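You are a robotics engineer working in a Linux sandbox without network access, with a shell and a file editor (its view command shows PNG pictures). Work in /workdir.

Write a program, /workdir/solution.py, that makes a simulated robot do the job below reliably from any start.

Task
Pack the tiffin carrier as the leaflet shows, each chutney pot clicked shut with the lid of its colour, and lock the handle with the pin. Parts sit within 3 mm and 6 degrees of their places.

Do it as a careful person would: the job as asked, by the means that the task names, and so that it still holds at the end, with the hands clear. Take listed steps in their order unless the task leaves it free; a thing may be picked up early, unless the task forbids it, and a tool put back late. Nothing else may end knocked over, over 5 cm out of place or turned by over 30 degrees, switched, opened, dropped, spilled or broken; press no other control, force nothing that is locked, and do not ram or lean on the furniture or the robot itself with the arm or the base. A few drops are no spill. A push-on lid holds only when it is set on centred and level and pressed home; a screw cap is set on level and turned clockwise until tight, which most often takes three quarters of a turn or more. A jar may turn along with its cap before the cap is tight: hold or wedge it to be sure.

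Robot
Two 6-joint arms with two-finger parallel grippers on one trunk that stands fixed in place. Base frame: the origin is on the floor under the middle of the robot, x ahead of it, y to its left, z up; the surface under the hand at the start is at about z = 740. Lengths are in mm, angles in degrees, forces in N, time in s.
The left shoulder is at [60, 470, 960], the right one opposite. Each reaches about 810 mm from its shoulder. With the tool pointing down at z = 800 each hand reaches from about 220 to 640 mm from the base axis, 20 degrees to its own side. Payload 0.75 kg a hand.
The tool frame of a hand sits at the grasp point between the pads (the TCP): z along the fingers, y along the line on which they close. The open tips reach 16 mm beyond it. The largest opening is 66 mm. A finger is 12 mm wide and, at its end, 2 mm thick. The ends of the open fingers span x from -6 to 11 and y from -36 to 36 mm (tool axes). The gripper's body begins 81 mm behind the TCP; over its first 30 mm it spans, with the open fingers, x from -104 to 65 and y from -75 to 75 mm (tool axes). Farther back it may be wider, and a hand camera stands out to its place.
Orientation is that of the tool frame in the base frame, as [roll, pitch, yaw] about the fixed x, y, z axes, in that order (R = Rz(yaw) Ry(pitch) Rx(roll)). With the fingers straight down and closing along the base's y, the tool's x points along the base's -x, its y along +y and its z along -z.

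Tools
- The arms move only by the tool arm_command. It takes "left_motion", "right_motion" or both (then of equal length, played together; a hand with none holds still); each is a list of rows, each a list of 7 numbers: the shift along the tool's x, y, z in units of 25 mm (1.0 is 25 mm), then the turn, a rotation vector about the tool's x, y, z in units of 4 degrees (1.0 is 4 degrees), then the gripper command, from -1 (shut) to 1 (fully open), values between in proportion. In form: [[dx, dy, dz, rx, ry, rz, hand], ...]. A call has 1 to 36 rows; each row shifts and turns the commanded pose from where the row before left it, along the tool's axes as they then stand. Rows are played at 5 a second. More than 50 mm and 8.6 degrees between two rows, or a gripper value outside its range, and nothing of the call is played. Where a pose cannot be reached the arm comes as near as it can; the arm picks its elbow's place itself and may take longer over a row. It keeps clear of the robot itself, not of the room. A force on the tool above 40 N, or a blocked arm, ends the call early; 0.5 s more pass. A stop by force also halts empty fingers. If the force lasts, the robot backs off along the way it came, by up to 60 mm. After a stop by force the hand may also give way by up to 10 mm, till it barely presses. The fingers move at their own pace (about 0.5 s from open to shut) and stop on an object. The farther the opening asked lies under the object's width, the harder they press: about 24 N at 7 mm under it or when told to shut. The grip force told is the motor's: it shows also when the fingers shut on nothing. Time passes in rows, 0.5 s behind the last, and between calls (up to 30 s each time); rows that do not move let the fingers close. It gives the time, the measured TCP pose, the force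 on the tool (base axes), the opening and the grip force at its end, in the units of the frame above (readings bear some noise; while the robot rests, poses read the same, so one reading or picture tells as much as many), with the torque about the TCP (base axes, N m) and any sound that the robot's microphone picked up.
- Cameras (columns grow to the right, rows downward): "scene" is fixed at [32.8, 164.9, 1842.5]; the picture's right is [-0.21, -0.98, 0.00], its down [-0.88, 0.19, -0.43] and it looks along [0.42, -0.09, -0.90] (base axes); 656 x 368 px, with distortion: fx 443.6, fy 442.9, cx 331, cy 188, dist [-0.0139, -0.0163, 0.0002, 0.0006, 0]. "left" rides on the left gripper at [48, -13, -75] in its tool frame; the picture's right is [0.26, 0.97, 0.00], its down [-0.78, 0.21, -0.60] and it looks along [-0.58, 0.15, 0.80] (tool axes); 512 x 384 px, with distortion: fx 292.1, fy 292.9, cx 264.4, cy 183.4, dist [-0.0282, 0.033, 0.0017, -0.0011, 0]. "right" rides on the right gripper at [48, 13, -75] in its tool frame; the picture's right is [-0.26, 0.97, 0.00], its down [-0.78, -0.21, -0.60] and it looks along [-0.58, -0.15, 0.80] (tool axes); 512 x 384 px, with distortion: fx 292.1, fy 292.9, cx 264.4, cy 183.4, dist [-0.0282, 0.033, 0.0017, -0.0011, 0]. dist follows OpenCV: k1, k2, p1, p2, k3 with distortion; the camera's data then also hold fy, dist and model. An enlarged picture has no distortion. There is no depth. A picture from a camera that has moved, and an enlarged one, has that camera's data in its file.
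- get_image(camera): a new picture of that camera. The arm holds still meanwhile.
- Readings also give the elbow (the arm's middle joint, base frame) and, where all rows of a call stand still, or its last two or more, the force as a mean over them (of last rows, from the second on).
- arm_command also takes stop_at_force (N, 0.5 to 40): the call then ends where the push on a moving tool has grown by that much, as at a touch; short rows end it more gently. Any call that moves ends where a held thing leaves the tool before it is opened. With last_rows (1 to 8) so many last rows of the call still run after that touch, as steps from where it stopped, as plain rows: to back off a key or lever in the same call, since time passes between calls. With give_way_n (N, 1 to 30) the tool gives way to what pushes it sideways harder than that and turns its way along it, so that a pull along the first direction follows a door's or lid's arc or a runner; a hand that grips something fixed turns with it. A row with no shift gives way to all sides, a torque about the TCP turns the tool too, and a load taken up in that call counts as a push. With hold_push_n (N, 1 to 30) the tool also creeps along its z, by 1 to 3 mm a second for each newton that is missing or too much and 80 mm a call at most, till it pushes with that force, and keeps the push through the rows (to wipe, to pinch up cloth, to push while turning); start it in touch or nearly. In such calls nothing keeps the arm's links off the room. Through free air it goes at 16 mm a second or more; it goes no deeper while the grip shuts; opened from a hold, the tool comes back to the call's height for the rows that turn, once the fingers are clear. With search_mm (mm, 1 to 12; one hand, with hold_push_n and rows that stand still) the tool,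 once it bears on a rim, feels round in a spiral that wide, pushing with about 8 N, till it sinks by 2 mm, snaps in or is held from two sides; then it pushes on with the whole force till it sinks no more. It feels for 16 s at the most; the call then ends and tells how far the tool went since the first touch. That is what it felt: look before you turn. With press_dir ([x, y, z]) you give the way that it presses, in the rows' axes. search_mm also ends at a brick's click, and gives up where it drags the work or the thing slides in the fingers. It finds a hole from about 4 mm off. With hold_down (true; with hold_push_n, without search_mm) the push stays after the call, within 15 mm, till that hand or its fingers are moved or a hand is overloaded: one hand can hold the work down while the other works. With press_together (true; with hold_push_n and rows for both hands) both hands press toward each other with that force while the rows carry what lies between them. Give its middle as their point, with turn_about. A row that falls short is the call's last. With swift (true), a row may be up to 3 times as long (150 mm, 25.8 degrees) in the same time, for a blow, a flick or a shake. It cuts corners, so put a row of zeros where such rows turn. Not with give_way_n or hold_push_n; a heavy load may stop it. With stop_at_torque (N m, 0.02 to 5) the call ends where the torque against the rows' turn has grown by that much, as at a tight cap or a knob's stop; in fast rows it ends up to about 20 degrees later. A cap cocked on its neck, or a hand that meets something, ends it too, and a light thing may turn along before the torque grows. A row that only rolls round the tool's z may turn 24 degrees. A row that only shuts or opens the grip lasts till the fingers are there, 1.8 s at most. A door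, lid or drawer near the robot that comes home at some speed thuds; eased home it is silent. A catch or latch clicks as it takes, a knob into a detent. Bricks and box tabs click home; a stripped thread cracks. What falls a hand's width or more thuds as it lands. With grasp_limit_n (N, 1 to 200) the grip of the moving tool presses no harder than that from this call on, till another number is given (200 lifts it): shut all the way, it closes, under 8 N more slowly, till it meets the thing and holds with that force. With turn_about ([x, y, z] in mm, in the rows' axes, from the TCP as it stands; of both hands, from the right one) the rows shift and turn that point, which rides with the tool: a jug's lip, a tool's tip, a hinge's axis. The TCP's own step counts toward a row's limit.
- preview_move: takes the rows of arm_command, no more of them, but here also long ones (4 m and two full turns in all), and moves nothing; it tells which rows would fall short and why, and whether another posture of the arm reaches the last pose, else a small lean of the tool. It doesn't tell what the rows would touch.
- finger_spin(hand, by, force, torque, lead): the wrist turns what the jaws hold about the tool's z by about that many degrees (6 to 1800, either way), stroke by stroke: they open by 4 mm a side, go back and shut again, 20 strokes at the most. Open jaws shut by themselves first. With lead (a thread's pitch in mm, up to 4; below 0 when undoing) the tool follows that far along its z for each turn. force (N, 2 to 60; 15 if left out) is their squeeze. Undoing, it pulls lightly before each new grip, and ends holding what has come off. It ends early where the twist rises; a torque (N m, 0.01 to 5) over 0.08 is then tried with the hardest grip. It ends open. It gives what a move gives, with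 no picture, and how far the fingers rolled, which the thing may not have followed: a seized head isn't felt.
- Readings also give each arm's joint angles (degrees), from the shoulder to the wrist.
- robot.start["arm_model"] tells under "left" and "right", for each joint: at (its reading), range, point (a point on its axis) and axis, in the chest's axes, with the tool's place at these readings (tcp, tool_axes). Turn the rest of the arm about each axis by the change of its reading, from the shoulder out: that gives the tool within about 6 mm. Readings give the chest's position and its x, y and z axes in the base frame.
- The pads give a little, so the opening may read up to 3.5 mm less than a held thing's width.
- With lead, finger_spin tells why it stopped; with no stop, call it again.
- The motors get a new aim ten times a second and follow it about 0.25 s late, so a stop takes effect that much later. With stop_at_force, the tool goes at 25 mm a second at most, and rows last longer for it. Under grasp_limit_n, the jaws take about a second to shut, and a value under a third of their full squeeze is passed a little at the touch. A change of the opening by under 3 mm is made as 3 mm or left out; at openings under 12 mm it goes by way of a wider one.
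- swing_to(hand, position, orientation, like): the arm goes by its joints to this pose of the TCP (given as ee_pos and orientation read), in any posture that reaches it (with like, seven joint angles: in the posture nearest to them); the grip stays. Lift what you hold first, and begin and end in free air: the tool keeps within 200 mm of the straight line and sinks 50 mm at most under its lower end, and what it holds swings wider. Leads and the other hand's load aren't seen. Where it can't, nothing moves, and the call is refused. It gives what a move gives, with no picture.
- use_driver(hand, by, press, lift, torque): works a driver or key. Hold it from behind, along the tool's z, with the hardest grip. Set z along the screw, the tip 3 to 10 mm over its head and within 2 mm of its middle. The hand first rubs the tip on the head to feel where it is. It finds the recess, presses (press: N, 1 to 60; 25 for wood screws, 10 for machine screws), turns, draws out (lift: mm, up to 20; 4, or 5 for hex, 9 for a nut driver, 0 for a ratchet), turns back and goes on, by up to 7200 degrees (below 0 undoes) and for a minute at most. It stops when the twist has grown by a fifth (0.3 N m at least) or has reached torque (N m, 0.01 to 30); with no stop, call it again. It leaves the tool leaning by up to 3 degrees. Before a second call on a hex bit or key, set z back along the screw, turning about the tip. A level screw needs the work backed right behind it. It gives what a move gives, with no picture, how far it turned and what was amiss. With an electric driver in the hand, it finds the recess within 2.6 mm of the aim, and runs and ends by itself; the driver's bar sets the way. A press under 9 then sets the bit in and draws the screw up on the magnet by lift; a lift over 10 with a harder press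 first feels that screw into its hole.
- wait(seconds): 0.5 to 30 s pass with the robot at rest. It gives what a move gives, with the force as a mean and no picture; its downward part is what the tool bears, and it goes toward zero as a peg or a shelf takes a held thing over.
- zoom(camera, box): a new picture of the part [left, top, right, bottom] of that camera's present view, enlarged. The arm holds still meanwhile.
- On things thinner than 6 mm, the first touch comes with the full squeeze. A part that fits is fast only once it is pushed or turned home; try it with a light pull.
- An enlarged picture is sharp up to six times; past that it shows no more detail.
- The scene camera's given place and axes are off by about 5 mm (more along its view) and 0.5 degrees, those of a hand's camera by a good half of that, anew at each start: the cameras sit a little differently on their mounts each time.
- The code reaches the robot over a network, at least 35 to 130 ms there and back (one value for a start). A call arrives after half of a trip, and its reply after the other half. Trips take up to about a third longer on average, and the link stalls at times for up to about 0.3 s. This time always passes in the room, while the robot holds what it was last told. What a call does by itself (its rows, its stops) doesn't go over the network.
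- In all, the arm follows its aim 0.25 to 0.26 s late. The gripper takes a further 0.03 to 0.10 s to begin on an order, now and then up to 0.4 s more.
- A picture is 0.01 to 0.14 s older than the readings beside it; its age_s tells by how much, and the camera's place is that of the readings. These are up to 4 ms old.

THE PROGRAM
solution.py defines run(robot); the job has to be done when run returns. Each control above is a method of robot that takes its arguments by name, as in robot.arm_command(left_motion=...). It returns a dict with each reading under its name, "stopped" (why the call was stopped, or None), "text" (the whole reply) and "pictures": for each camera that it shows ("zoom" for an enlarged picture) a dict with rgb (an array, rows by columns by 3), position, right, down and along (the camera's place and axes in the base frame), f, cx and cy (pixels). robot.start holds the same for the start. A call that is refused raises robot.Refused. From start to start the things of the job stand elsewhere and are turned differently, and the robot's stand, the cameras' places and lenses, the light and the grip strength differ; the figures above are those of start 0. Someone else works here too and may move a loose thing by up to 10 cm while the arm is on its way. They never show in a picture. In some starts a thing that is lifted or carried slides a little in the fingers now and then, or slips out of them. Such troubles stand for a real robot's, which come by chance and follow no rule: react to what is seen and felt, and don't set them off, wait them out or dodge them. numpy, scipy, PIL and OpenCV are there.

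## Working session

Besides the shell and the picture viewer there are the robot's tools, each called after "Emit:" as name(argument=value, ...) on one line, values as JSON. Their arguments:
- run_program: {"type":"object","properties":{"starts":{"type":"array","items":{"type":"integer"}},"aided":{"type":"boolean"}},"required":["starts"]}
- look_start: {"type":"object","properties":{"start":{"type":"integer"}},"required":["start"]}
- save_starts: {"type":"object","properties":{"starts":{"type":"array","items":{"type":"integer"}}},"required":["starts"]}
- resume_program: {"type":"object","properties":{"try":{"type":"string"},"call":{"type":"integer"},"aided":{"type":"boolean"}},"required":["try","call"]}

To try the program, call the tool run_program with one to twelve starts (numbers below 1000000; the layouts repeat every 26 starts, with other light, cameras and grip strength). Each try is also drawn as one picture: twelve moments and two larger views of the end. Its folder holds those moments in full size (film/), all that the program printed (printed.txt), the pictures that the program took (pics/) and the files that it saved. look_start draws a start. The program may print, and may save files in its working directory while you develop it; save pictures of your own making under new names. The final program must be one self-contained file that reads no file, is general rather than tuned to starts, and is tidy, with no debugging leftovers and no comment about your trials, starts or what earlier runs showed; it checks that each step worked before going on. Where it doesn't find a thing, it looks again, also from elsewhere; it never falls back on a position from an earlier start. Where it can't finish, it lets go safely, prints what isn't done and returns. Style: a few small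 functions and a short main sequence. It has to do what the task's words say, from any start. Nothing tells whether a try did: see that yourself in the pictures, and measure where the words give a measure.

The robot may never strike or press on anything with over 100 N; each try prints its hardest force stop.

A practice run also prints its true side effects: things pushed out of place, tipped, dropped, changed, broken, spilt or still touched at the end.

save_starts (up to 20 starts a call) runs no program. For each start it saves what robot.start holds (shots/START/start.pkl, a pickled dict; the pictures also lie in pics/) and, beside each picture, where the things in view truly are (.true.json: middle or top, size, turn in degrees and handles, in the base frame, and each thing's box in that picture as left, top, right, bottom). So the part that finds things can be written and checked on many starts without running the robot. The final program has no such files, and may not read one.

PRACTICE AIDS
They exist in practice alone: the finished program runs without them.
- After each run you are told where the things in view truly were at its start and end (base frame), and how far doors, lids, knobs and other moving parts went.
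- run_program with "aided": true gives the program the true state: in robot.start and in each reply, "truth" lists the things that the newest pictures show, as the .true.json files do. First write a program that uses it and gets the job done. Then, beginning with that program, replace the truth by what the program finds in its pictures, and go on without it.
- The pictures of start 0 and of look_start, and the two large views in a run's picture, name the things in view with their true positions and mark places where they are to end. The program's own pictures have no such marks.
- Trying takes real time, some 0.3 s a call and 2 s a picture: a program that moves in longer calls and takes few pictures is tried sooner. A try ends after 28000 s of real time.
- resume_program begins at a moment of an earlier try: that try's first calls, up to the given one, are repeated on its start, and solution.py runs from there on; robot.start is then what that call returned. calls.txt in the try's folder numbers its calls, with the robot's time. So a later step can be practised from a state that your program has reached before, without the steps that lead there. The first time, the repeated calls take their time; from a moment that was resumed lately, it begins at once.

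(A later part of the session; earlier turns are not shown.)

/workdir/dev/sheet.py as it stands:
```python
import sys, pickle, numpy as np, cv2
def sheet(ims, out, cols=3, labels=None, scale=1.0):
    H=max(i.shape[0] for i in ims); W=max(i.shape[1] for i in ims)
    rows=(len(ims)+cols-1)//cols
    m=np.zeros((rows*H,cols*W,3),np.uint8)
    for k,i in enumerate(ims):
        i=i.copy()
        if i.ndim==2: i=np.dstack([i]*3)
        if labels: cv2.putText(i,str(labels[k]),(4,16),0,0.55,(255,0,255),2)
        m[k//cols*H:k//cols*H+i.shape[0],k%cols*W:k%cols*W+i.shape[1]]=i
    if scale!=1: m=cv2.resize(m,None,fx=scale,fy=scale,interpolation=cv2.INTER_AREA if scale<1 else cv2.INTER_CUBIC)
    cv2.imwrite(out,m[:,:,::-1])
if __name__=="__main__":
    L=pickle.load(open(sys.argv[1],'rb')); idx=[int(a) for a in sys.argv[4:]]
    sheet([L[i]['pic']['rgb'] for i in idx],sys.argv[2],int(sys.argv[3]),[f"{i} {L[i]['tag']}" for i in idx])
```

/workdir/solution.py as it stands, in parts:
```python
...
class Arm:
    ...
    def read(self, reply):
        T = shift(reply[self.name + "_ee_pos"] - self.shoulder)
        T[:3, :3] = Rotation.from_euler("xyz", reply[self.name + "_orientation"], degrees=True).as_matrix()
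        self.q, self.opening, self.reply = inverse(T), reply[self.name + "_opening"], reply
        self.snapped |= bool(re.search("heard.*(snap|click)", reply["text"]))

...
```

```bash
cd /workdir; cat src/g_plan.py
```

```text
# ---------------------------------------------------------------- planning grips and ways

class Solid:
    """A convex body, held as planes that bound it."""

    def __init__(self, corners):
        self.corners, self.middle, self.half = corners, (corners.min(0) + corners.max(0)) / 2, np.ptp(corners, axis=0) / 2
        self.normals = np.vstack([np.unique(ConvexHull(corners).equations[:, :3].round(3), axis=0), ball(1, 70)])
        self.offsets = (corners @ self.normals.T).max(0)

    def gap(self, points, radii, enough):
        """The least gap to these spheres (their middles as three rows), or enough if it is more."""
        off = abs(points - self.middle[:, None]) - self.half[:, None]
        near = np.maximum(np.maximum(off[0], off[1]), off[2]) < enough + radii
        return ((self.normals @ points[:, near] - self.offsets[:, None]).max(0) - radii[near]).min(initial=enough)


FINGER = Solid(np.vstack([box(xs, ys, [z]) for z, xs, ys in [
    (16, (-4, 8), (0, 2)), (-29.5, (-22, 23), (2.5, 21)), (-47, (-27.5, 27.5), (3.5, 26)), (-74, (-19, 19), (4, 26))]]))
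BODY = [Solid(corners) for corners in (
    box([-20, 20], [-75, 75], [-98, -74]), box([-31, 31], [-50, 50], [-99, -95]), box([-38, 16], [-17, 17], [-131, -98]),
    np.vstack([box([x], [-21, 21], [z]) for x, z in [(-104, -96), (-114, -118), (-73, -136), (-38, -134), (-38, -115)]]),
    np.vstack([disc(27, -131, 12), can(42, -240, -185, 12)]))]
CAMERA = {side: Solid(np.vstack([ball(13, 30) + [53, -13 * side, -82], [[20, -5 * side, -98]]])) for side in (1, -1)}
DOWN = turn(Y * 180)


def room(arm, T, opening, obstacles, enough=12.0, load=None):
    """The least gap between the hand at T, with its load, and the obstacles or the table.

    The fingers may come closer than the rest, so their gaps count for more.
    """
    points, radii = T[:3, :3].T @ (obstacles[:, :3] - T[:3, 3]).T, obstacles[:, 3]
    folded = np.array([points[0], abs(points[1]) - opening / 2, points[2]])
    tips = carry(T, box([-4, 8], [-opening / 2 - 2, opening / 2 + 2], [16]))[:, 2].min() - TABLE
    gap = min(enough, 3 * tips, 2 + 1.5 * FINGER.gap(folded, radii, (enough - 2) / 1.5))
    for solid in BODY + [CAMERA[arm.side]] + ([load] if load else []):
        if gap > -3:
            gap = solid.gap(points, radii, min(gap, (solid.corners @ T[2, :3]).min() + T[2, 3] - TABLE))
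    return gap


def around(obstacles, point, radius):
    """Those obstacles that a hand working at this point may meet."""
    offsets = obstacles[:, :3] - point
    return obstacles[np.hypot(offsets[:, 0], offsets[:, 1]) < np.minimum(radius, 90 + 3 * (offsets[:, 2] + 10))]


class Grip:
    """A way to hold a part: the tool's pose in the part's frame, the width between the pads, the squeeze,
    the height from which the part is let go, and a cost for being awkward."""

    def __init__(self, contact, pad, lean, width, force, tilt=0.0, drop=0.0, cost=0.0, aside=0.0):
        self.pose = contact @ turn(X * tilt) @ turn(Y * -lean) @ DOWN @ shift([-2 - aside, 0, -pad])
        self.width, self.force, self.drop = width, force, drop
        self.cost = cost + 0.1 * ((lean + 5) / 25) ** 2 + 0.05 * (tilt / 25) ** 2 + 0.03 * drop


@functools.cache
def grips_of(shape, use="pack"):
    """The ways to hold a part: to pack it, to shift it on the table, to slide it in the carrier, or to turn it over."""
    leans = range(-45, 56, 5) if use == "shift" else range(-30, 46, 5)
    if shape in TINS:
        return [Grip(turn(Z * side) @ shift([0, RIM - 1, RIM_HEIGHT - 19]) @ turn(Z * flip), 16, lean, 2, 200,
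                     cost=abs(lean) / 100 + abs(side) / 300)
                for side in (-16, 0, 16) for flip in (0, 180) for lean in range(-30, 31, 5)]
    if shape is ROLL and use == "shift":
        return [Grip(shift(X * along), max(12, 8 + abs(tilt) / 6), lean, 25, 3, tilt, 1, abs(along) / 150 + (tilt / 45) ** 4)
                for along in (-20, -10, 0, 10, 20) for lean in leans[1::2] for tilt in range(-40, 41, 8)]
    if shape is LADDOO and use == "shift":
        return [Grip(np.eye(4), pad, lean, 33, 4.5, tilt, 1, (pad - 12) / 10)
                for pad in (12, 15, 18) for lean in leans for tilt in range(-20, 21, 10) if pad == 12 or lean > 40]
    if shape is LADDOO and use == "slide":
        return [Grip(np.eye(4), 16.5, lean, 33, 4.5, tilt) for lean in leans for tilt in (-8, 0, 8)]
    if shape is ROLL:
        return [Grip(shift(X * along), 13.5, lean, 25, 3, tilt, 5 + abs(tilt) / 4 + more, abs(along) / 150)
                for along in range(-20, 21, 8) for lean in range(-24, 41, 8) for tilt in range(-24, 25, 6) for more in (0, 3, 6, 9)]
    if shape is LADDOO:
        return [Grip(np.eye(4), 13, lean, 33, 4.5, tilt, drop) for lean in leans for tilt in (-8, 0, 8) for drop in (1, 3, 5, 8)]
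    if shape in POTS.values():
        return [Grip(shift(Z * z), 16, lean, 32, 10, cost=abs(z - 16) / 60) for lean in leans for z in (16, 20)]
    if shape in CAPS.values():
        return [Grip(shift([(lean - np.clip(lean, -30, 30)) / 5, 0, 2.8 + abs(lean) / 25]), 16, lean, 36.5, 10, aside=np.clip(lean / 6, -3, 3))
                for lean in ((50, 55) if use == "turn" else leans)]
    if shape is LID:
        return [Grip(shift(Z * (12 + abs(lean) / 15)), 16, lean, 35, 200) for lean in leans]
    if shape is HANDLE and use == "shift":
        return [Grip(shift(Z * 44), 12, lean, 18, 200, tilt, 1) for lean in (-15, 0, 15) for tilt in range(-90, 91, 5)]
    if shape is HANDLE:
        return [Grip(shift(Z * 44), 10, lean, 18, 200, tilt) for lean in leans for tilt in range(-20, 21, 10)]
    return [Grip(shift(PIN_HEAD), 10, lean, 18, 200, cost=abs(lean - 15) / 40) for lean in range(5, 36, 5)]


def alike(shape, pose):
    """The poses in which the part looks the same as in this one."""
    if shape is PIN:
        return [frame(pose[:3, 3], Z - pose[2, 0] * pose[:3, 0], pose[:3, 0]) @ turn(X * roll) for roll in sorted(range(-80, 81, 5), key=abs)]
    return [pose @ turn(Z * yaw) for yaw in range(0, 360, shape.period or 10)]


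def ways_out(world, shape, pose):
    """Lists of shifts that lead a part from this pose out into free air."""
    if not inside(world, pose):
        return [[Z * z for z in (0, 15, 40)]]
    if shape is PIN:
        return [[-pose[:3, 0] * x for x in (0, 25, 80, 170)]]
    top = world.carrier.pose[2, 3] + POST_TOP + 12 + shape.rest * shape.small - pose[2, 3]
    if not shape.small:
        return [[Z * z for z in (0, 15, (top + 15) / 2, top)]]
    across = world.carrier.pose[:3, 1] * -np.sign(world.carrier.pose[0, 1])
    return [[Z * z for z in (0, 15, 45)] + [Z * (45 + k * max(top - 45, 30)) + across * k * out for k in (0.3, 0.6, 1)]
            for out in (0, 60)]


def hemmed(world, shape, pose):
    """Whether a part lies so deep in the carrier that the hand has to come by the way that the part leaves."""
    return inside(world, pose) and shape is not PIN


def way_in(pose, grip):
    """The shifts by which the open hand comes, along its fingers, to a part that lies free."""
    return [-(pose @ grip.pose)[:3, 2] * z for z in (0, 20, 40, 60)]


def strain(q):
    """A cost for joints near their limits."""
    return (0.2 * np.exp((q[1] - 68) / 2) + 0.1 * np.exp((30 - q[2]) / 10) + 0.03 * (q[3] / 60) ** 2
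            + 0.2 * np.exp((15 - q[4]) / 3) + 0.03 * (q[5] / 150) ** 2)


def rate(world, arm, thing, grip, pose, obstacles, picking, worst=2.5, spare=4.0):
    """The least risk of using this grip at one of the poses that are like this one, that pose, and the way out."""
    best = worst, None, None
    for P in alike(thing.shape, pose):
        T = shift(Z * (0 if picking else grip.drop)) @ P @ grip.pose
        q = arm.joints(T, spare)
        if q is None:
            continue
        base, gap, checks = strain(q), grip.width + 4, []
        if picking and not hemmed(world, thing.shape, P):
            gap = grip.width + 9
            own = np.vstack([obstacles, carry_beads(P, thing.shape.body - [0, 0, 0, 4])])
            checks = list(zip(way_in(P, grip), [gap, gap, gap, WIDEST], [own] * 4))
        for way in ways_out(world, thing.shape, P):
            risk = base
            for offset, opening, near in checks + [(offset, gap, obstacles) for offset in way]:
                there = arm.joints(shift(offset) @ T, spare - 2)
                if there is None or abs(there - q).max() > (100 if thing.shape is PIN else 60):
                    break
                stretched = 0.2 * np.exp((26 - there[2]) / 5) + 0.2 * np.exp((15 - there[4]) / 3)
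                risk = max(risk, base + stretched + np.exp(-room(arm, shift(offset) @ T, opening, near) / 3))
                if risk >= best[0]:
                    break
            else:
                best = risk, P, way
    return best


class Plan:
    """The least risky of these grips for taking a thing at one pose and setting it down at another."""

    def __init__(self, world, arm, thing, source, target, grips=None, worst=4.0):
        near_source, near_target = (around(world.obstacles(thing), P[:3, 3], 250) for P in (source, target))
        self.arm, self.risk, self.grip = arm, worst, None
        for grip in sorted(grips or grips_of(thing.shape), key=lambda grip: grip.cost):
            if grip.cost > self.risk - 0.05 or all(arm.joints(P @ grip.pose, 4.0) is None for P in alike(thing.shape, source)):
                continue
            risk, end, _ = rate(world, arm, thing, grip, target, near_target, False, min(2.5, self.risk - grip.cost))
            if end is not None:
                more, start, way = rate(world, arm, thing, grip, source, near_source, True, min(2.5, self.risk - grip.cost - risk))
                if start is not None:
                    self.risk, self.grip, self.source, self.way, self.target = grip.cost + risk + more, grip, start, way, target


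def best_plan(world, thing, target, use):
    """The plan of the packing arm; the pin is left to the other, on whose side its head is, unless that is far harder."""
    arms = world.arms if thing.shape is PIN else [world.packer]
    plans = [Plan(world, arm, thing, thing.pose, target, grips_of(thing.shape, use)) for arm in arms]
    return min(plans, key=lambda plan: (plan.grip is None, plan.risk + 0.6 * (plan.arm is world.packer)))


def good_grips(world, arm, thing, target, use):
    """Grips of all slants that serve well for setting a thing down at this pose, and the risk of the best."""
    near, least, rated = around(world.obstacles(thing), target[:3, 3], 250), 2.5, {}
    for grip in sorted(grips_of(thing.shape, use), key=lambda grip: grip.cost):
        slant = tuple(np.round(4 * grip.pose[:2, 2]))
        worst = min(least + 0.6, rated.get(slant, [3.0])[0]) - grip.cost
        risk, end, _ = rate(world, arm, thing, grip, target, near, False, worst) if worst > 0.03 else (0, None, None)
        if end is not None:
            rated[slant], least = (risk + grip.cost, grip), min(least, risk + grip.cost)
    return [grip for risk, grip in rated.values() if risk < least + 0.6], least


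def free_points(world, thing, arm):
    """Points of bare table with room for a thing, those first that lie best for this arm and the packing one."""
    gaps = cKDTree(world.obstacles(thing)[:, :2]).query(world.ground[:, :2])[0]
    far = np.max([np.linalg.norm((world.ground - one.shoulder)[:, :2], axis=1) for one in (arm, world.packer)], axis=0)
    merit = np.minimum(gaps, max(55, thing.shape.size + 15)) - 0.25 * np.maximum(far, 480) - 1e3 * (gaps < 28)
    while np.isfinite(merit).any():
        yield (point := world.ground[merit.argmax()])
        merit[np.linalg.norm(world.ground - point, axis=1) < 25] = -np.inf


def elbow_room(world, thing):
    """A function that tells how far a thing at some pose is from all others, seen from above."""
    tree, body = cKDTree(world.obstacles(thing)[:, :2]), thing.shape.body
    return lambda pose: (tree.query(carry(pose, body[:, :3])[:, :2])[0] - body[:, 3]).min()


def free_spots(world, thing, arm, count):
    """Poses for a thing, clear of other things, at so many free points. A toppled handle is stood up nearly and let rock."""
    gap, spots, shape = elbow_room(world, thing), [], thing.shape
    toppled = shape is HANDLE and thing.pose[2, 2] < 0.5
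    for point in itertools.islice(free_points(world, thing, arm), count):
        for yaw in range(0, 360, 30) if toppled else range(0, max(shape.period, 1), 15):
            pose = upright(point + Z * (shape.rest + 4.5 * toppled), yaw) @ turn(X * 18 * toppled)
            if gap(pose) > 10:
                spots.append(pose)
    return spots


def on_edge(world, cap):
    """The best pose for standing an upturned lid on its edge, leaning toward its hollow side."""
    poses = [upright(point + Z * 16, yaw) @ turn(Y * 100)
             for point in itertools.islice(free_points(world, cap, world.packer), 0, 36, 3) for yaw in range(0, 360, 30)]
    return min(poses, key=lambda pose: good_grips(world, world.packer, cap, pose, "turn")[1])


def plan_for(world, thing, target, use):
    """The next move that brings a thing toward its target: straight there, or to a spot where it can be taken better."""
    packer, loose = world.packer, grips_of(thing.shape, "shift")
    grips, least = good_grips(world, packer, thing, target, use)
    best = best_plan(world, thing, target, use)
    if best.grip and (best.risk < least + 0.5 or not thing.shape.small):
        return best
    bound = best.risk - 0.4
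    for arm in world.arms if grips else ():
        if not Plan(world, arm, thing, thing.pose, thing.pose, loose).grip:
            continue
        spots = free_spots(world, thing, arm, 8)
        onward = [Plan(world, packer, thing, pose, target, grips).risk for pose in spots]
        if min(onward, default=0) > bound and arm is not packer:
            onward = [2.0 + Plan(world, packer, thing, pose, pose, loose[::3]).risk / 4 for pose in spots]
        for risk, pose in sorted(zip(onward, spots), key=lambda pair: pair[0])[:12 if thing.shape.small else None]:
            plan = Plan(world, arm, thing, thing.pose, pose, loose, min(4.0, 2 * (bound - risk)))
            if plan.grip:
                best, bound = plan, risk + plan.risk / 2 - 0.05
    return best


def plan_touch(world, arm, thing, pull):
    """The least risk of laying the closed fingers' tips on a thing and drawing it along, and the tool's way out from it."""
    top, best = shift(Z * thing.shape.corners[:, 2].max()) @ upright(thing.pose[:3, 3], yaw_of(thing.pose)), (np.inf, None)
    near = around(world.obstacles(thing), top[:3, 3], 250)
    near = np.vstack([near - np.r_[k * pull, 0] for k in (span(0, 1, 0.7) if np.linalg.norm(pull) > 15 else [0])])
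    for lean, tilt in itertools.product(range(-40, 51, 10), range(-40, 41, 10)):
        grip = Grip(np.eye(4), 16, lean, 0, 0, tilt)
        tips = carry(grip.pose, box([-4, 8], [0], [16]))
        grip.pose = shift(-tips[tips[:, 2] < tips[:, 2].min() + 0.1].mean(0)) @ grip.pose
        risk, pose, offsets = rate(world, arm, thing, grip, top, near, False, min(best[0], 2.5) - 3 * grip.cost)
        if pose is not None and arm.joints(shift(pull) @ pose @ grip.pose) is not None:
            best = risk + 3 * grip.cost, [shift(offset) @ pose @ grip.pose for offset in offsets]
    return best


def plan_drag(world, thing):
    """The arm and the pull by which fingertips can best draw a thing toward where it can be taken."""
    gap, loose, options = elbow_room(world, thing), grips_of(thing.shape, "shift"), []
    for pull in disc(40, 0, 12):
        pose = shift(pull) @ thing.pose
        if min(gap(pose), gap(blend(pose, thing.pose, 0.5))) > min(gap(thing.pose), 10) - 1:
            then = min(Plan(world, arm, thing, pose, pose, loose).risk for arm in world.arms)
            options += [(then + plan_touch(world, arm, thing, pull)[0], arm, pull) for arm in world.arms]
    return min(options, key=lambda option: option[0])[1:]


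def nearer(world, arm):
    """A shift, of well under 5 cm, by which the tin in this hand can draw a far carrier better into both arms' reach."""
    others, middle, tool = world.obstacles(world.carrier, arm.load), world.carrier.pose[:3, 3], arm.tool()
    needs = (middle - arm.shoulder, 590), (carry(world.carrier.pose, PIN_HEAD) - world.helper.shoulder, 730)
    shifts = sorted(box(span(-42, 42, 6), span(-42, 42, 6), [0]), key=lambda d: (
        sum(max(np.linalg.norm((way + d)[:2]), easy) for way, easy in needs) + 0.3 * np.linalg.norm(d)))
    free = lambda d: ((np.linalg.norm((others[:, :3] - middle - d)[:, :2], axis=1) - others[:, 3]).min() > 82
                      and room(arm, shift(d) @ tool, 12, others) > 8)
    return next(d for d in shifts if np.linalg.norm(d) < 10 or (np.linalg.norm(d) < 42 and free(d)))


def burden(arm):
    """What the hand holds, as a solid in the tool's frame."""
    return Solid(carry(arm.hold, arm.load.shape.hull)) if arm.load else None


def vantage(world, arm, point, distance, slant=Z, ray=None):
    """Joint readings, near the present ones, from which the camera sees this point from about that side, or None.

    The point then lies just past the fingertips, or else on this ray from the camera, in the tool's axes;
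    with a ray, only the steepness of the slant counts.
    """
    line, care = (arm.lens()[:3, :3] @ unit([0, -0.22, 1]), 1) if ray is None else (ray, 3 * Z)
    now, options = arm.tool(arm.wish), []
    for yaw, *lean in itertools.product(range(-180, 180, 30), range(-60, 61, 15), range(-60, 61, 15)):
        R = turn([*lean, 0]) @ turn(Z * (yaw + yaw_of(now))) @ turn(X * 180)
        T = shift(point - carry(R, arm.lens()[:3, 3] + distance * line)) @ R
        q = arm.joints(T, 3.0)
        if q is not None and T[0, 3] > 180:
            options.append((100 * np.linalg.norm(care * (carry(R, line) + unit(slant))) + 0.1 * np.linalg.norm(q - arm.wish), q))
    obstacles, load = world.obstacles(arm.load), burden(arm)
    for _, q in sorted(options, key=lambda pair: pair[0])[:60]:
        if room(arm, arm.tool(q), WIDEST, obstacles, 24.0, load) > 22:
            return q
    return None if distance > 400 else vantage(world, arm, point, distance + 30, slant, ray)


def raised(arm, q, z):
    """The joint readings with the tool lifted to this height, and drawn in as far as that needs."""
    T = arm.tool(q)
    inward = unit((arm.shoulder - T[:3, 3]) * [1, 1, 0])
    lifted = (arm.joints(shift(Z * max(z - T[2, 3], 0) + inward * d) @ T) for d in range(0, 240, 20))
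    return next((p for p in lifted if p is not None and abs(p - q).max() < 90), q)


def levelled(arm, q):
    """Joint readings near q at which the load is upright."""
    T = arm.tool(q)
    p = arm.joints(spun(T, np.degrees(np.cross((T @ arm.hold)[:3, 2], Z))))
    return q if p is None or abs(p - q).max() > 30 else p


def route(world, arm, goal):
    """Takes the hand to these joint readings by the lowest way that has room; slowly with a thing that could roll away."""
    obstacles, load, best = world.obstacles(arm.load), burden(arm), (-np.inf, None)
    lowest = lambda T: T[:3, 3] + Z * (min(0, (load.corners @ T[2, :3]).min() if load else 0) - 70)
    gap = lambda T: room(arm, T, arm.opening, around(obstacles, lowest(T), 300), 30.0, load)
    ends = [(T[:3, 3], gap(T)) for T in (arm.tool(arm.wish), arm.tool(goal))]
    for z in (0, *range(840, 1150, 50)):
        stops = [arm.wish, raised(arm, arm.wish, z), raised(arm, goal, z), goal]
        path = [q for a, b in zip(stops, stops[1:]) for q in np.linspace(a, b, int(abs(a - b).max() / 2.5) + 2)[1:]]
        if arm.load and arm.load.shape in POTS.values():
            path = [levelled(arm, q) for q in path[:-1]] + [goal]
        poses = [arm.tool(q) for q in path]
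        spare = min(gap(T) - min(28, *(g + 0.15 * np.linalg.norm(T[:3, 3] - p) for p, g in ends)) for T in poses)
        best = max(best, (spare, path), key=lambda pair: pair[0])
        if spare > -3:
            break
    arm.travel(*best[1], mm=10.0 if arm.load and arm.load.shape.small else 32.0)
```

```bash
cd /workdir; cat src/[a-y]_*.py > solution.py; python3 -m pyflakes solution.py 2>/dev/null | head; python3 -c "import ast;ast.parse(open('solution.py').read())"; grep -n "open(\|pickle\|truth" solution.py | head; (timeout 280 python3 dev/mock.py 22 0.03 1 > tmp/m1.txt 2>&1 &) ; timeout 280 python3 dev/mock.py 5 0.05 2 > tmp/m2.txt 2>&1; sleep 5; tail -n 12 tmp/m1.txt tmp/m2.txt
```

```text
==> tmp/m1.txt <==

==> tmp/m2.txt <==
the left arm stopped: slip
the left arm stopped: slip
the cheela roll is not where it was
the green pot is not where it was
the red pot is not where it was
the quartered tin is not to be seen in its place
the laddoo is not where it was
the laddoo is not to be seen in its place
the handle is not where it was
the right arm stopped: slip
The carrier is packed and its handle is locked.
1123 calls 2920.9 s 144.00158214569092
```

```bash
cd /workdir; sleep 20; tail -n 12 tmp/m1.txt; pgrep -fa mock.py; cp solution.py bak/final_c.py; cp -r src bak/src_039
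```

```text
TIGHT ROUTE -5.9 left red pot [14, 30] approach __init__
TIGHT ROUTE -4.5 left None [30, 9] approach grasp
TIGHT ROUTE -4.3 left green lid [23, 15] approach __init__
TIGHT ROUTE -6.4 left None [30, 16] approach fingertips_over
TIGHT ROUTE -9.1 left red lid [11, 18] approach __init__
the laddoo is not where it was
the laddoo is not where it was
the right arm stopped: slip
the left arm stopped: slip
the right arm stopped: slip
The carrier is packed and its handle is locked.
1133 calls 3054.8 s 173.8900067806244
```

Emit:
run_program(starts=[100,101,103,94], aided=false)

```text
start 100: the program ran to its end; ended at 3552 s after 1063 calls; force stops 0; side effects: none; picture: runs/039_start100/film.png
truly, at the start (base frame, mm): tiffin carrier middle [551.0, 236.0, 827.0], turned -99.0 degrees; ribbed tin middle [385.0, 413.0, 764.0], turned -87.0 degrees; three well tin middle [413.0, 606.0, 764.0], turned -85.0 degrees; quartered tin middle [576.0, 574.0, 764.0], turned -102.0 degrees; cheela roll middle [394.0, -228.0, 753.0], turned -158.0 degrees; cheela roll middle [387.0, -50.0, 761.0], turned 83.0 degrees; cheela roll middle [651.0, -232.0, 753.0], turned -159.0 degrees; laddoo middle [334.0, 20.0, 756.0], turned -75.0 degrees; laddoo middle [462.0, -166.0, 764.0], turned -90.0 degrees; laddoo middle [557.0, -166.0, 764.0], turned -90.0 degrees; laddoo middle [658.0, -40.0, 756.0], turned 137.0 degrees; green chutney pot middle [463.0, 49.0, 753.0], turned -79.0 degrees; red chutney pot middle [474.0, 120.0, 753.0], turned -96.0 degrees; green chutney pot middle [405.0, 64.0, 753.0], turned 143.0 degrees; tiffin lid middle [550.0, 406.0, 749.0], turned -93.0 degrees; carrying handle middle [396.0, 195.0, 786.0], turned -90.0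 degrees
truly, at the end (base frame, mm): tiffin carrier middle [526.0, 211.0, 827.0], turned -94.0 degrees; ribbed tin middle [525.0, 210.0, 770.0], turned -95.0 degrees; three well tin middle [525.0, 211.0, 812.0], turned 86.0 degrees; quartered tin middle [525.0, 210.0, 854.0], turned -94.0 degrees; green chutney pot middle [527.0, 249.0, 805.0], turned 54.0 degrees; red chutney pot middle [524.0, 211.0, 805.0], turned -62.0 degrees; green chutney pot middle [521.0, 173.0, 805.0], turned 100.0 degrees; tiffin lid middle [526.0, 211.0, 881.0], turned -106.0 degrees; carrying handle middle [525.0, 211.0, 917.0], turned -94.0 degrees; tiffin pin middle [526.0, 199.0, 898.0], turned 176.0 degrees; red pot lid middle [524.0, 211.0, 817.0], turned 67.0 degrees; bow handle middle [418.0, -565.0, 804.0], turned -90.0 degrees; holed deck middle [372.0, -565.0, 762.0], turned -90.0 degrees; deck rest middle [390.0, -565.0, 752.0], turned -90.0 degrees; purple kulfi mould middle [420.0, -365.0, 782.0], turned -90.0 degrees; green kulfi mould middle [420.0, -290.0, 782.0], turned -90.0 degrees
the pin missed a hole
The carrier is packed and its handle is locked.

start 101: the program ran to its end; ended at 3471 s after 1089 calls; force stops 0; side effects: none; picture: runs/039_start101/film.png
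truly, at the start (base frame, mm): tiffin carrier middle [482.0, 145.0, 827.0], turned -90.0 degrees; ribbed tin middle [338.0, 345.0, 764.0], turned -90.0 degrees; three well tin middle [377.0, 534.0, 764.0], turned 94.0 degrees; quartered tin middle [651.0, 480.0, 764.0], turned -13.0 degrees; cheela roll middle [705.0, -213.0, 753.0], turned 97.0 degrees; cheela roll middle [404.0, -151.0, 761.0], turned 23.0 degrees; cheela roll middle [498.0, -89.0, 757.0], turned 110.0 degrees; laddoo middle [589.0, -266.0, 756.0], turned 22.0 degrees; laddoo middle [302.0, -336.0, 756.0], turned 124.0 degrees; laddoo middle [620.0, -146.0, 756.0], turned -123.0 degrees; laddoo middle [497.0, 29.0, 756.0], turned -70.0 degrees; green chutney pot middle [402.0, -58.0, 753.0], turned 7.0 degrees; red chutney pot middle [333.0, -54.0, 753.0], turned -5.0 degrees; green chutney pot middle [429.0, 36.0, 753.0], turned -91.0 degrees; tiffin lid middle [514.0, 312.0, 749.0], turned -95.0 degrees; carrying handle middle [360.0, 109.0, 786.0], turned -90.0 degrees
truly, at the end (base frame, mm): tiffin carrier middle [481.0, 143.0, 827.0], turned -91.0 degrees; ribbed tin middle [480.0, 144.0, 770.0], turned -90.0 degrees; three well tin middle [480.0, 144.0, 812.0], turned -90.0 degrees; quartered tin middle [481.0, 143.0, 854.0], turned -91.0 degrees; cheela roll middle [481.0, 144.0, 763.0], turned -89.0 degrees; cheela roll middle [448.0, 144.0, 763.0], turned 90.0 degrees; laddoo middle [506.0, 117.0, 850.0], turned -163.0 degrees; green chutney pot middle [480.0, 182.0, 805.0], turned 159.0 degrees; red chutney pot middle [481.0, 144.0, 805.0], turned -16.0 degrees; green chutney pot middle [481.0, 105.0, 805.0], turned 179.0 degrees; tiffin lid middle [481.0, 143.0, 881.0], turned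 -45.0 degrees; carrying handle middle [480.0, 144.0, 917.0], turned -91.0 degrees; tiffin pin middle [481.0, 132.0, 898.0], turned 179.0 degrees; green pot lid middle [479.0, 182.0, 818.0], turned 161.0 degrees; red pot lid middle [481.0, 144.0, 817.0], turned 11.0 degrees; green pot lid middle [481.0, 105.0, 817.0], turned 128.0 degrees
the cheela roll is not where it was
the right arm stopped: stopped in row 6 (right hand): the held thing left the tool; the commanded pose is now the measured one
the laddoo is not in the hand
The carrier is packed and its handle is locked.

start 103: the program ran to its end; ended at 3008 s after 981 calls; force stops 0; side effects: none; picture: runs/039_start103/film.png
truly, at the start (base frame, mm): tiffin carrier middle [489.0, 180.0, 827.0], turned -86.0 degrees; ribbed tin middle [358.0, 363.0, 764.0], turned -95.0 degrees; three well tin middle [362.0, 570.0, 764.0], turned -109.0 degrees; quartered tin middle [568.0, 550.0, 764.0], turned 148.0 degrees; cheela roll middle [355.0, -99.0, 761.0], turned 153.0 degrees; cheela roll middle [274.0, -204.0, 753.0], turned -88.0 degrees; cheela roll middle [513.0, -125.0, 761.0], turned -52.0 degrees; laddoo middle [417.0, -27.0, 756.0], turned 100.0 degrees; laddoo middle [339.0, -12.0, 756.0], turned 79.0 degrees; laddoo middle [505.0, -210.0, 764.0], turned -90.0 degrees; laddoo middle [636.0, -235.0, 756.0], turned 61.0 degrees; green chutney pot middle [631.0, -97.0, 753.0], turned 77.0 degrees; red chutney pot middle [391.0, 40.0, 753.0], turned -87.0 degrees; green chutney pot middle [279.0, -19.0, 753.0], turned -137.0 degrees; tiffin lid middle [513.0, 363.0, 749.0], turned -82.0 degrees; carrying handle middle [345.0, 158.0, 786.0], turned -91.0 degrees
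truly, at the end (base frame, mm): tiffin carrier middle [489.0, 180.0, 827.0], turned -86.0 degrees; ribbed tin middle [489.0, 181.0, 770.0], turned 94.0 degrees; three well tin middle [489.0, 181.0, 812.0], turned 94.0 degrees; quartered tin middle [490.0, 180.0, 854.0], turned 94.0 degrees; laddoo middle [466.0, 153.0, 850.0], turned 5.0 degrees; red chutney pot middle [489.0, 181.0, 805.0], turned -62.0 degrees; tiffin lid middle [489.0, 181.0, 881.0], turned -68.0 degrees; carrying handle middle [489.0, 180.0, 917.0], turned -86.0 degrees; tiffin pin middle [490.0, 169.0, 898.0], turned -176.0 degrees; red pot lid middle [489.0, 181.0, 817.0], turned 145.0 degrees; bow handle middle [368.0, -615.0, 804.0], turned -90.0 degrees; holed deck middle [322.0, -615.0, 762.0], turned -90.0 degrees; purple kulfi mould middle [370.0, -415.0, 782.0], turned -90.0 degrees; deck rest middle [340.0, -615.0, 752.0], turned -90.0 degrees; green kulfi mould middle [370.0, -340.0, 782.0], turned -90.0 degrees; orange kulfi mould middle [465.0, -415.0, 782.0], turned -90.0 degrees
the ribbed tin is not where it was
the green pot is not to be seen in its place
the left arm stopped: stopped in row 7 (left hand): the held thing left the tool; the commanded pose is now the measured one
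The carrier is packed and its handle is locked.

start 94: the program ran to its end; ended at 3359 s after 1024 calls; force stops 1, the hardest at 70 N; side effects: none; picture: runs/039_start94/film.png
truly, at the start (base frame, mm): tiffin carrier middle [503.0, 233.0, 827.0], turned -85.0 degrees; ribbed tin middle [362.0, 415.0, 764.0], turned -96.0 degrees; three well tin middle [412.0, 593.0, 764.0], turned -95.0 degrees; quartered tin middle [621.0, 620.0, 764.0], turned -162.0 degrees; cheela roll middle [313.0, -116.0, 761.0], turned 160.0 degrees; cheela roll middle [416.0, -53.0, 761.0], turned -72.0 degrees; cheela roll middle [528.0, 93.0, 753.0], turned -89.0 degrees; laddoo middle [327.0, -176.0, 764.0], turned -87.0 degrees; laddoo middle [342.0, 86.0, 756.0], turned -83.0 degrees; laddoo middle [496.0, -167.0, 764.0], turned -87.0 degrees; laddoo middle [499.0, -82.0, 764.0], turned -87.0 degrees; green chutney pot middle [695.0, -109.0, 753.0], turned -11.0 degrees; red chutney pot middle [419.0, 24.0, 753.0], turned -160.0 degrees; green chutney pot middle [342.0, 27.0, 753.0], turned -115.0 degrees; tiffin lid middle [518.0, 402.0, 749.0], turned -90.0 degrees; carrying handle middle [337.0, 213.0, 786.0], turned -90.0 degrees
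truly, at the end (base frame, mm): tiffin carrier middle [490.0, 217.0, 827.0], turned -79.0 degrees; ribbed tin middle [490.0, 216.0, 770.0], turned 101.0 degrees; three well tin middle [491.0, 216.0, 812.0], turned 101.0 degrees; quartered tin middle [491.0, 216.0, 854.0], turned 101.0 degrees; cheela roll middle [462.0, 205.0, 763.0], turned -79.0 degrees; tiffin lid middle [491.0, 217.0, 881.0], turned -108.0 degrees; carrying handle middle [489.0, 218.0, 917.0], turned -79.0 degrees; tiffin pin middle [491.0, 207.0, 898.0], turned -169.0 degrees; green pot lid middle [484.0, 253.0, 817.0], turned -127.0 degrees; bow handle middle [368.0, -565.0, 804.0], turned -90.0 degrees; holed deck middle [322.0, -565.0, 762.0], turned -90.0 degrees; deck rest middle [340.0, -565.0, 752.0], turned -90.0 degrees; purple kulfi mould middle [370.0, -365.0, 782.0], turned -90.0 degrees; green kulfi mould middle [370.0, -290.0, 782.0], turned -90.0 degrees; kulfi rack base middle [475.0, -565.0, 753.0], turned -90.0 degrees; orange kulfi mould middle [465.0, -365.0, 782.0], turned -90.0 degrees
the left arm stopped: stopped in row 1 (left hand): the force on the tool passed its limit at 70 N (the readings are from after the stop); the commanded pose is now the measured one
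the pin missed a hole
The carrier is packed and its handle is locked.
```

```bash
cd /workdir; cmp solution.py bak/final_c.py && echo same; ls runs/039_start94; grep -n -i "force\|70 N" runs/039_start94/calls.txt | head -5; cat dev/cl.py | head -30
```

```text
same
calls.txt
film
film.png
pics
printed.txt
solution.py
# usage: cl.py run from to : compact call list (a=arm_command, z=zoom, s=swing)
import sys
r,lo,hi=sys.argv[1],int(sys.argv[2]),int(sys.argv[3]); t=''
for l in open(f'/workdir/runs/{r}/calls.txt'):
    n=int(l.split()[0])
    if lo<=n<=hi: t+=(f' {n}:' if n%20==0 else '')+{'z':'Z','a':'.','s':'S'}.get(l.split()[3][0],'?')
print(t)
```

View /workdir/runs/039_start94/film.png

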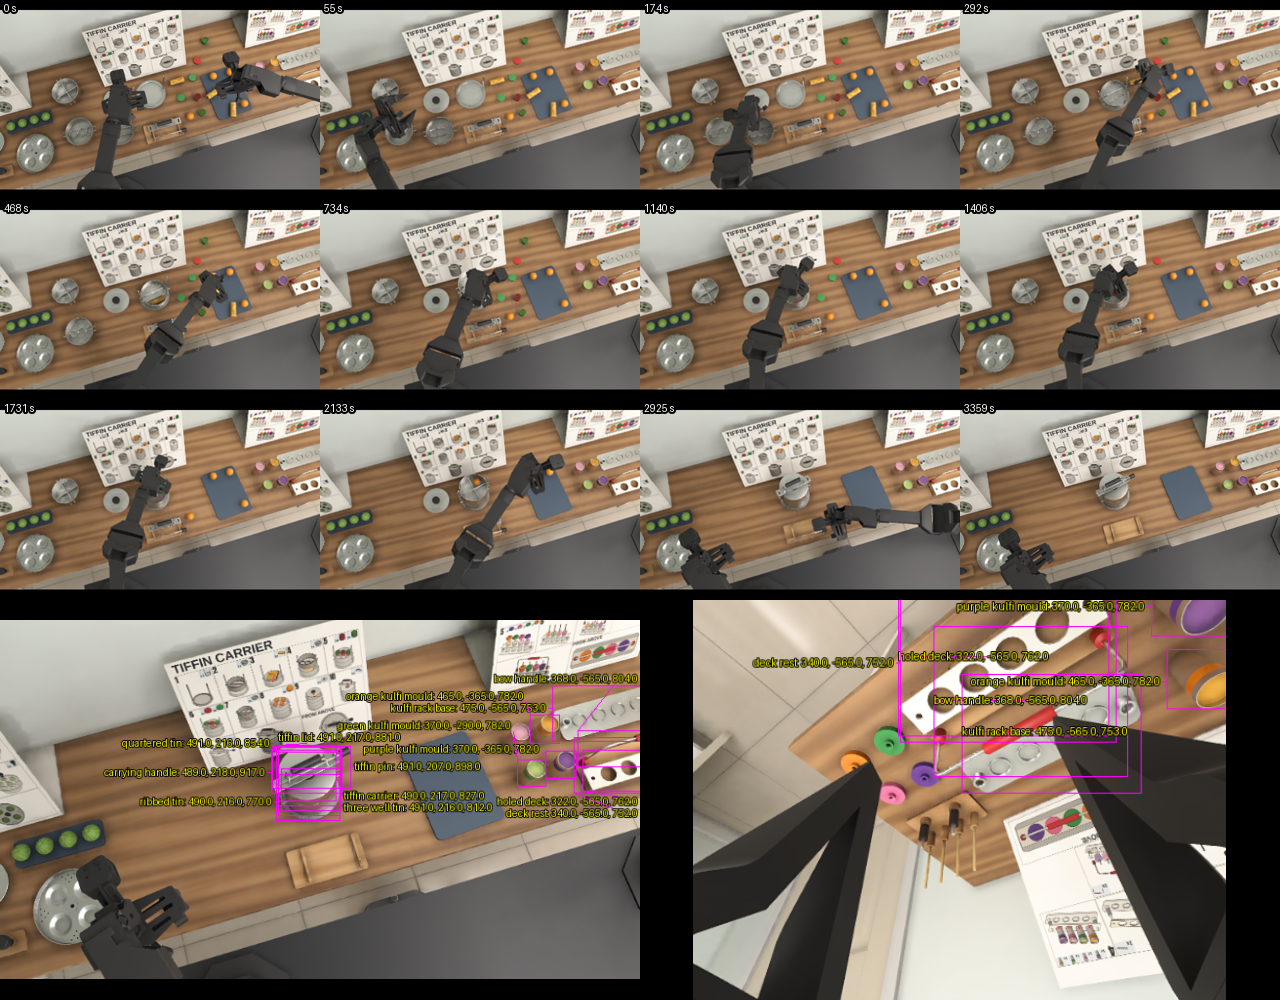

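```bash
cd /workdir; grep -rIl "04:06\|1 January\|1 Jan" runs/038* runs/039* dev tmp/*.txt 2>/dev/null | head; echo ---; head -5 runs/039_start94/calls.txt; grep -v "arm_command\|zoom" runs/039_start94/calls.txt | head; cat runs/039_start94/printed.txt; ls runs/039_start94/pics | wc -l; ls runs/039_start94/pics | head -5; cat dev/pz.py
```

```text
---
1 0.8 s swing_to
2 1.6 s swing_to
3 6.8 s arm_command
4 9.9 s arm_command
5 10.0 s zoom
1 0.8 s swing_to
2 1.6 s swing_to
71 163.3 s swing_to
83 198.4 s swing_to
107 287.2 s swing_to
122 342.9 s swing_to
132 367.2 s swing_to
146 415.8 s swing_to
161 463.1 s swing_to
179 528.5 s swing_to
the left arm stopped: stopped in row 1 (left hand): the force on the tool passed its limit at 70 N (the readings are from after the stop); the commanded pose is now the measured one
the pin missed a hole
The carrier is packed and its handle is locked.
412
000_left.json
000_left.png
000_right.json
000_right.png
000_scene.json
# usage: pz.py cols run:from:to ...   zoom pictures by call number
import sys,cv2,glob; sys.path.insert(0,'/workdir/dev')
from sheet import sheet
ims=[];lab=[]
for a in sys.argv[2:]:
    r,lo,hi=a.split(':')
    fs=sorted(glob.glob(f'/workdir/runs/{r}/pics/*_zoom.png'),key=lambda f:int(f.split('/')[-1].split('_')[0]))
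    zs=[int(l.split()[0]) for l in open(f'/workdir/runs/{r}/calls.txt') if 'zoom' in l]
    for f,z in zip(fs,zs[len(zs)-len(fs):]):
        if int(lo)<=z<=int(hi): ims.append(cv2.resize(cv2.imread(f)[:,:,::-1],(400,300))); lab.append(f'{r[-3:]} {z}')
sheet(ims,'/workdir/tmp/a.png',int(sys.argv[1]),lab)
```

```bash
cd /workdir; cat src/b_arm.py
```

```text
# ---------------------------------------------------------------- arms

UPPER_ARM, FOREARM, HAND = np.array([59.55, 0.0, 300.0]), 300.0, 199.7
JOINT_LOW = np.array([-120.0, -80.0, 24.0, -125.0, 11.0, -168.0])
JOINT_HIGH = np.array([120.0, 69.3, 168.0, 125.0, 121.0, 168.0])
SPARE, LEEWAY = np.array([1, 0.2, 1, 1, 1, 1]), np.array([8, 1, 1, 8, 4, 5])
DITHER = np.array([0.5, 1.2, -0.7, 0.7, 0.7, 0.7])
FADING = np.vstack([np.linspace([1.4] * 6, [0.4, 0.4, 0.1, 0.4, 0.4, 1], 14), np.linspace(1.0, 0.5, 5)[:, None] * np.eye(6)[5]])
FRICTION = np.array([0.1, 0.85, 0.35, 0.2, 0.3, 0.2])
STIFFNESS = np.array([1.2, 4.3, 3.5, 0.45, 1.0, 0.1])
FLEX = 0.2
WIDEST = 66.0
PICTURE, FOCAL = np.array([512, 384]), 292.0


def forward(q):
    """The tool's pose relative to the shoulder at these joint angles."""
    return (turn(Z * q[0]) @ turn(Y * q[1]) @ shift(UPPER_ARM) @ turn(Y * q[2]) @ shift(Z * FOREARM)
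            @ turn(Z * q[3]) @ turn(Y * q[4]) @ turn(Z * q[5]) @ shift(Z * HAND))


def inverse(T):
    """The elbow-up joint angles for a tool pose relative to the shoulder; out of reach, those of the stretched arm."""
    w = T[:3, 3] - HAND * T[:3, 2]
    upper, crank = np.linalg.norm(UPPER_ARM), np.arctan2(UPPER_ARM[0], UPPER_ARM[2])
    cos = np.clip((w @ w - upper ** 2 - FOREARM ** 2) / (2 * upper * FOREARM), -1, 1)
    bend = np.arccos(cos)
    lift = np.arctan2(np.hypot(w[0], w[1]), w[2]) - np.arctan2(FOREARM * np.sin(bend), upper + FOREARM * cos)
    q = np.degrees([np.arctan2(w[1], w[0]), lift - crank, bend + crank])
    M = (turn(Z * q[0]) @ turn(Y * (q[1] + q[2]))).T @ T
    wrist = [np.arctan2(M[1, 2], M[0, 2]), np.arccos(np.clip(M[2, 2], -1, 1)), np.arctan2(M[2, 1], -M[2, 0])]
    return np.r_[q, np.degrees(wrist)]


def sag(q):
    """By how much gravity bends each soft joint beyond its command; FLEX times that more goes unread."""
    upper, fore = np.sin(np.radians([q[1] + 11, q[1] + q[2]]))
    return np.array([0.0, 0.7 * upper + 0.7 * fore, 0.45 * fore, 0.0, 0.0, 0.0])


class Arm:
    """One arm with its calibration (joint offsets, camera mount, shoulder pose, focal length) and its camera's tint."""

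    SIGMA = np.array([1, .7, .7, 2.5, 2.5, 2.5, .4, .4, .4, 3, 3, 4, .5, .5, 4, 4, 3, .003])

    def __init__(self, robot, name):
        self.robot, self.name = robot, name
        self.side = 1.0 if name == "left" else -1.0
        self.shoulder = np.array([60.0, 470.0 * self.side, 960.0])
        self.mount = frame([48, -13 * self.side, -75], [-0.58, 0.155 * self.side, 0.80], [0.259 * self.side, 0.966, 0])
        self.calibration, self.tint, self.snapped = np.zeros(len(self.SIGMA)), np.ones(3, np.float32), False
        self.read(robot.start)
        self.wish, self.command, self.bias = self.q.copy(), self.q - sag(self.q), np.zeros(6)
        self.jaws, self.way, self.load, self.plan, self.hold = WIDEST, [], None, None, None

    def read(self, reply):
        T = shift(reply[self.name + "_ee_pos"] - self.shoulder)
        T[:3, :3] = Rotation.from_euler("xyz", reply[self.name + "_orientation"], degrees=True).as_matrix()
        self.q, self.opening, self.reply = inverse(T), reply[self.name + "_opening"], reply
        self.snapped |= bool(re.search("heard.*(snap|click)", reply["text"]))

    def base(self):
        return shift(self.shoulder + self.calibration[14:17]) @ turn([*self.calibration[12:14], 0])

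    def tool(self, q=None):
        """Where the tool truly is at these joint readings, by default the present ones."""
        q = self.q if q is None else q
        return self.base() @ forward(q + self.calibration[:6] + FLEX * sag(q))

    def lens(self):
        """The camera's pose in the tool's frame."""
        return shift(self.calibration[9:12]) @ self.mount @ turn(self.calibration[6:9])

    def joints(self, T, spare=0.0):
        """The joint readings at which the tool is truly at T, or None if it cannot get there."""
        q = inverse(inv(self.base()) @ T) - self.calibration[:6]
        q -= FLEX * sag(q)
        return q if np.all((q > JOINT_LOW + spare * SPARE) & (q < JOINT_HIGH - spare * SPARE)) else None

    def toward(self, T):
        """The joint readings for T, or, where that is just out of reach, for T leaning a little outward."""
        axis = unit(np.cross(T[:3, 2], T[:3, 3] - self.shoulder))
        for degrees in np.arange(0, 5, 0.25):
            if (q := self.joints(spun(T, degrees * axis), -LEEWAY)) is not None:
                return q
        raise Trouble(f"the {self.name} arm cannot reach")

    def pressing(self, q, newtons):
        """The joint readings to aim at, so that a tool that is held up at q presses straight down."""
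        levers = np.array([(forward(q + step) - forward(q))[2, 3] for step in np.eye(6)]) / np.radians(1000)
        return q - newtons * levers / STIFFNESS

    def mirrored(self, q):
        return np.array(q, float) * [self.side, 1, 1, self.side, 1, self.side]

    def send(self, commands, **options):
        """Plays these joint commands as rows; a call that ends early raises Trouble."""
        for start in range(0, len(commands), 36):
            part = list(np.minimum(commands[start:start + 36], JOINT_HIGH + (LEEWAY + 0.8) * SPARE))
            poses = [forward(q) for q in [self.command] + part]
            steps = [inv(A) @ B for A, B in zip(poses, poses[1:])]
            rows = [[*map(float, S[:3, 3] / 25), *map(float, twist(S) / 4), 2 * self.jaws / WIDEST - 1] for S in steps]
            try:
                self.read(self.robot.arm_command(**{self.name + "_motion": rows}, **options))
                self.command, why = part[-1], self.reply["stopped"]
            except self.robot.Refused as refusal:
                why = refusal
            if why is not None:
                self.command, self.wish = self.q - sag(self.q), self.q.copy()
                self.resync()
                raise Trouble(f"the {self.name} arm stopped: {why}")

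    def resync(self):
        """Sets the robot's commanded pose anew, so that it and the one kept here agree."""
        T = forward(self.command)
        like = np.insert(self.mirrored(self.command) * [-1, 1, 1, -1, 1, -1], 2, 0.0)
        try:
            self.read(self.robot.swing_to(
                hand=self.name, position=(T[:3, 3] + self.shoulder).tolist(), like=like.tolist(),
                orientation=Rotation.from_matrix(T[:3, :3]).as_euler("xyz", degrees=True).tolist()))
        except self.robot.Refused:
            pass

    def follow(self, path, dither=0.0):
        """Passes through these joint readings, a row each. Dither frees the joints from their friction."""
        shakes = DITHER * dither * (-1.0) ** np.arange(len(path))[:, None]
        pushes = FRICTION * np.clip(np.diff([self.wish, *path], axis=0) / 0.1, -1, 1) * (0.4 if np.any(dither) else 1.0)
        extras = [*(pushes + shakes), 0 if np.any(dither) else pushes[-1], 0]
        self.wish = path[-1]
        self.send([q - sag(q) + self.bias + extra for q, extra in zip([*path, path[-1], path[-1]], extras)])

    def travel(self, *stops, mm=32.0):
        """Moves by the joints through these readings, gently at both ends."""
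        fine = np.vstack([np.linspace(a, b, int(abs(a - b).max() / 3) + 2) for a, b in zip([self.wish, *stops], stops)])
        steps = [inv(forward(a)) @ forward(b) for a, b in zip(fine, fine[1:])]
        run = np.r_[0, np.cumsum([max(np.linalg.norm(S[:3, 3]) / mm, np.linalg.norm(twist(S)) / 6.5) for S in steps])]
        n = int(run[-1]) + 3
        at = np.cumsum(np.minimum(np.minimum(np.arange(1, n + 1), np.arange(n, 0, -1)), 2.5))
        self.follow(list(np.column_stack([np.interp(at / at[-1] * run[-1], run, angles) for angles in fine.T])))

    def line(self, *stops, mm=10.0, dither=1.0):
        """Moves the tool straight through these poses; with dither it ends by letting that die away."""
        path = [self.toward(P) for A, B in zip([self.tool(self.wish), *stops], stops) for P in between(A, B, mm, 3.0)]
        if abs(np.diff([self.wish] + path, axis=0)).max() > 30:
            raise Trouble(f"the {self.name} arm cannot go straight there")
        fading = FADING if dither else FADING[:0]
        self.follow(path + [path[-1]] * len(fading), dither * np.vstack([np.ones((len(path), 6)), fading]))

    def miss(self, point=0 * Z):
        """From where this point of the tool is to where it should be."""
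        return carry(self.tool(self.wish), point) - carry(self.tool(), point)

    def settle(self, T, within=0.7, height=2.5, point=0 * Z):
        """Brings the tool to T in free air, its point this near across and in height, and learns the joints' bias."""
        least = np.inf
        for attempt in range(8):
            self.line(T)
            least = min(least, np.linalg.norm(self.miss()))
            if np.linalg.norm(self.miss(point) / [within, within, height]) < 1 + 0.1 * attempt:
                return
            if least > 7 and attempt >= 2:
                self.bias = np.zeros(6)
                raise Trouble(f"something is in the {self.name} hand's way")
            self.bias = np.clip(self.bias + np.clip(self.wish - self.q, -0.6, 0.6) / (2 + attempt / 2), -1, 1)

    def press(self, newtons):
        """Pushes straight down on what the tool touches, and eases off again."""
        shares = (0.1, 0.2, 0.4, 0.6, 0.8, 0.9, 1, 1, 1, 0.6, 0.3, 0)
        self.send([self.pressing(self.q, k * newtons) - sag(self.q) + self.bias for k in shares])
        self.wish = self.q.copy()

    def holding(self):
        return self.load is not None and self.opening > 0.5 * self.plan.grip.width

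    def set_jaws(self, opening, force=200.0):
        self.jaws = float(np.clip(opening, 0, WIDEST))
        self.send([self.command] * 2, grasp_limit_n=force)

    def look(self, point=None, radius=0.0):
        """The camera's view; given a point, an enlarged view of what lies within this radius of it."""
        centre = half = PICTURE / 2
        if point is not None:
            *across, depth = carry(inv(self.tool() @ self.lens()), point)
            half = half * np.clip(FOCAL * radius / depth / half[1], 0.25, 1)
            centre = np.clip(centre + FOCAL * np.array(across) / depth, half, PICTURE - half)
        reply = self.robot.zoom(camera=self.name, box=[int(round(edge)) for edge in (*(centre - half), *(centre + half))])
        return View(self, reply["pictures"]["zoom"])
```

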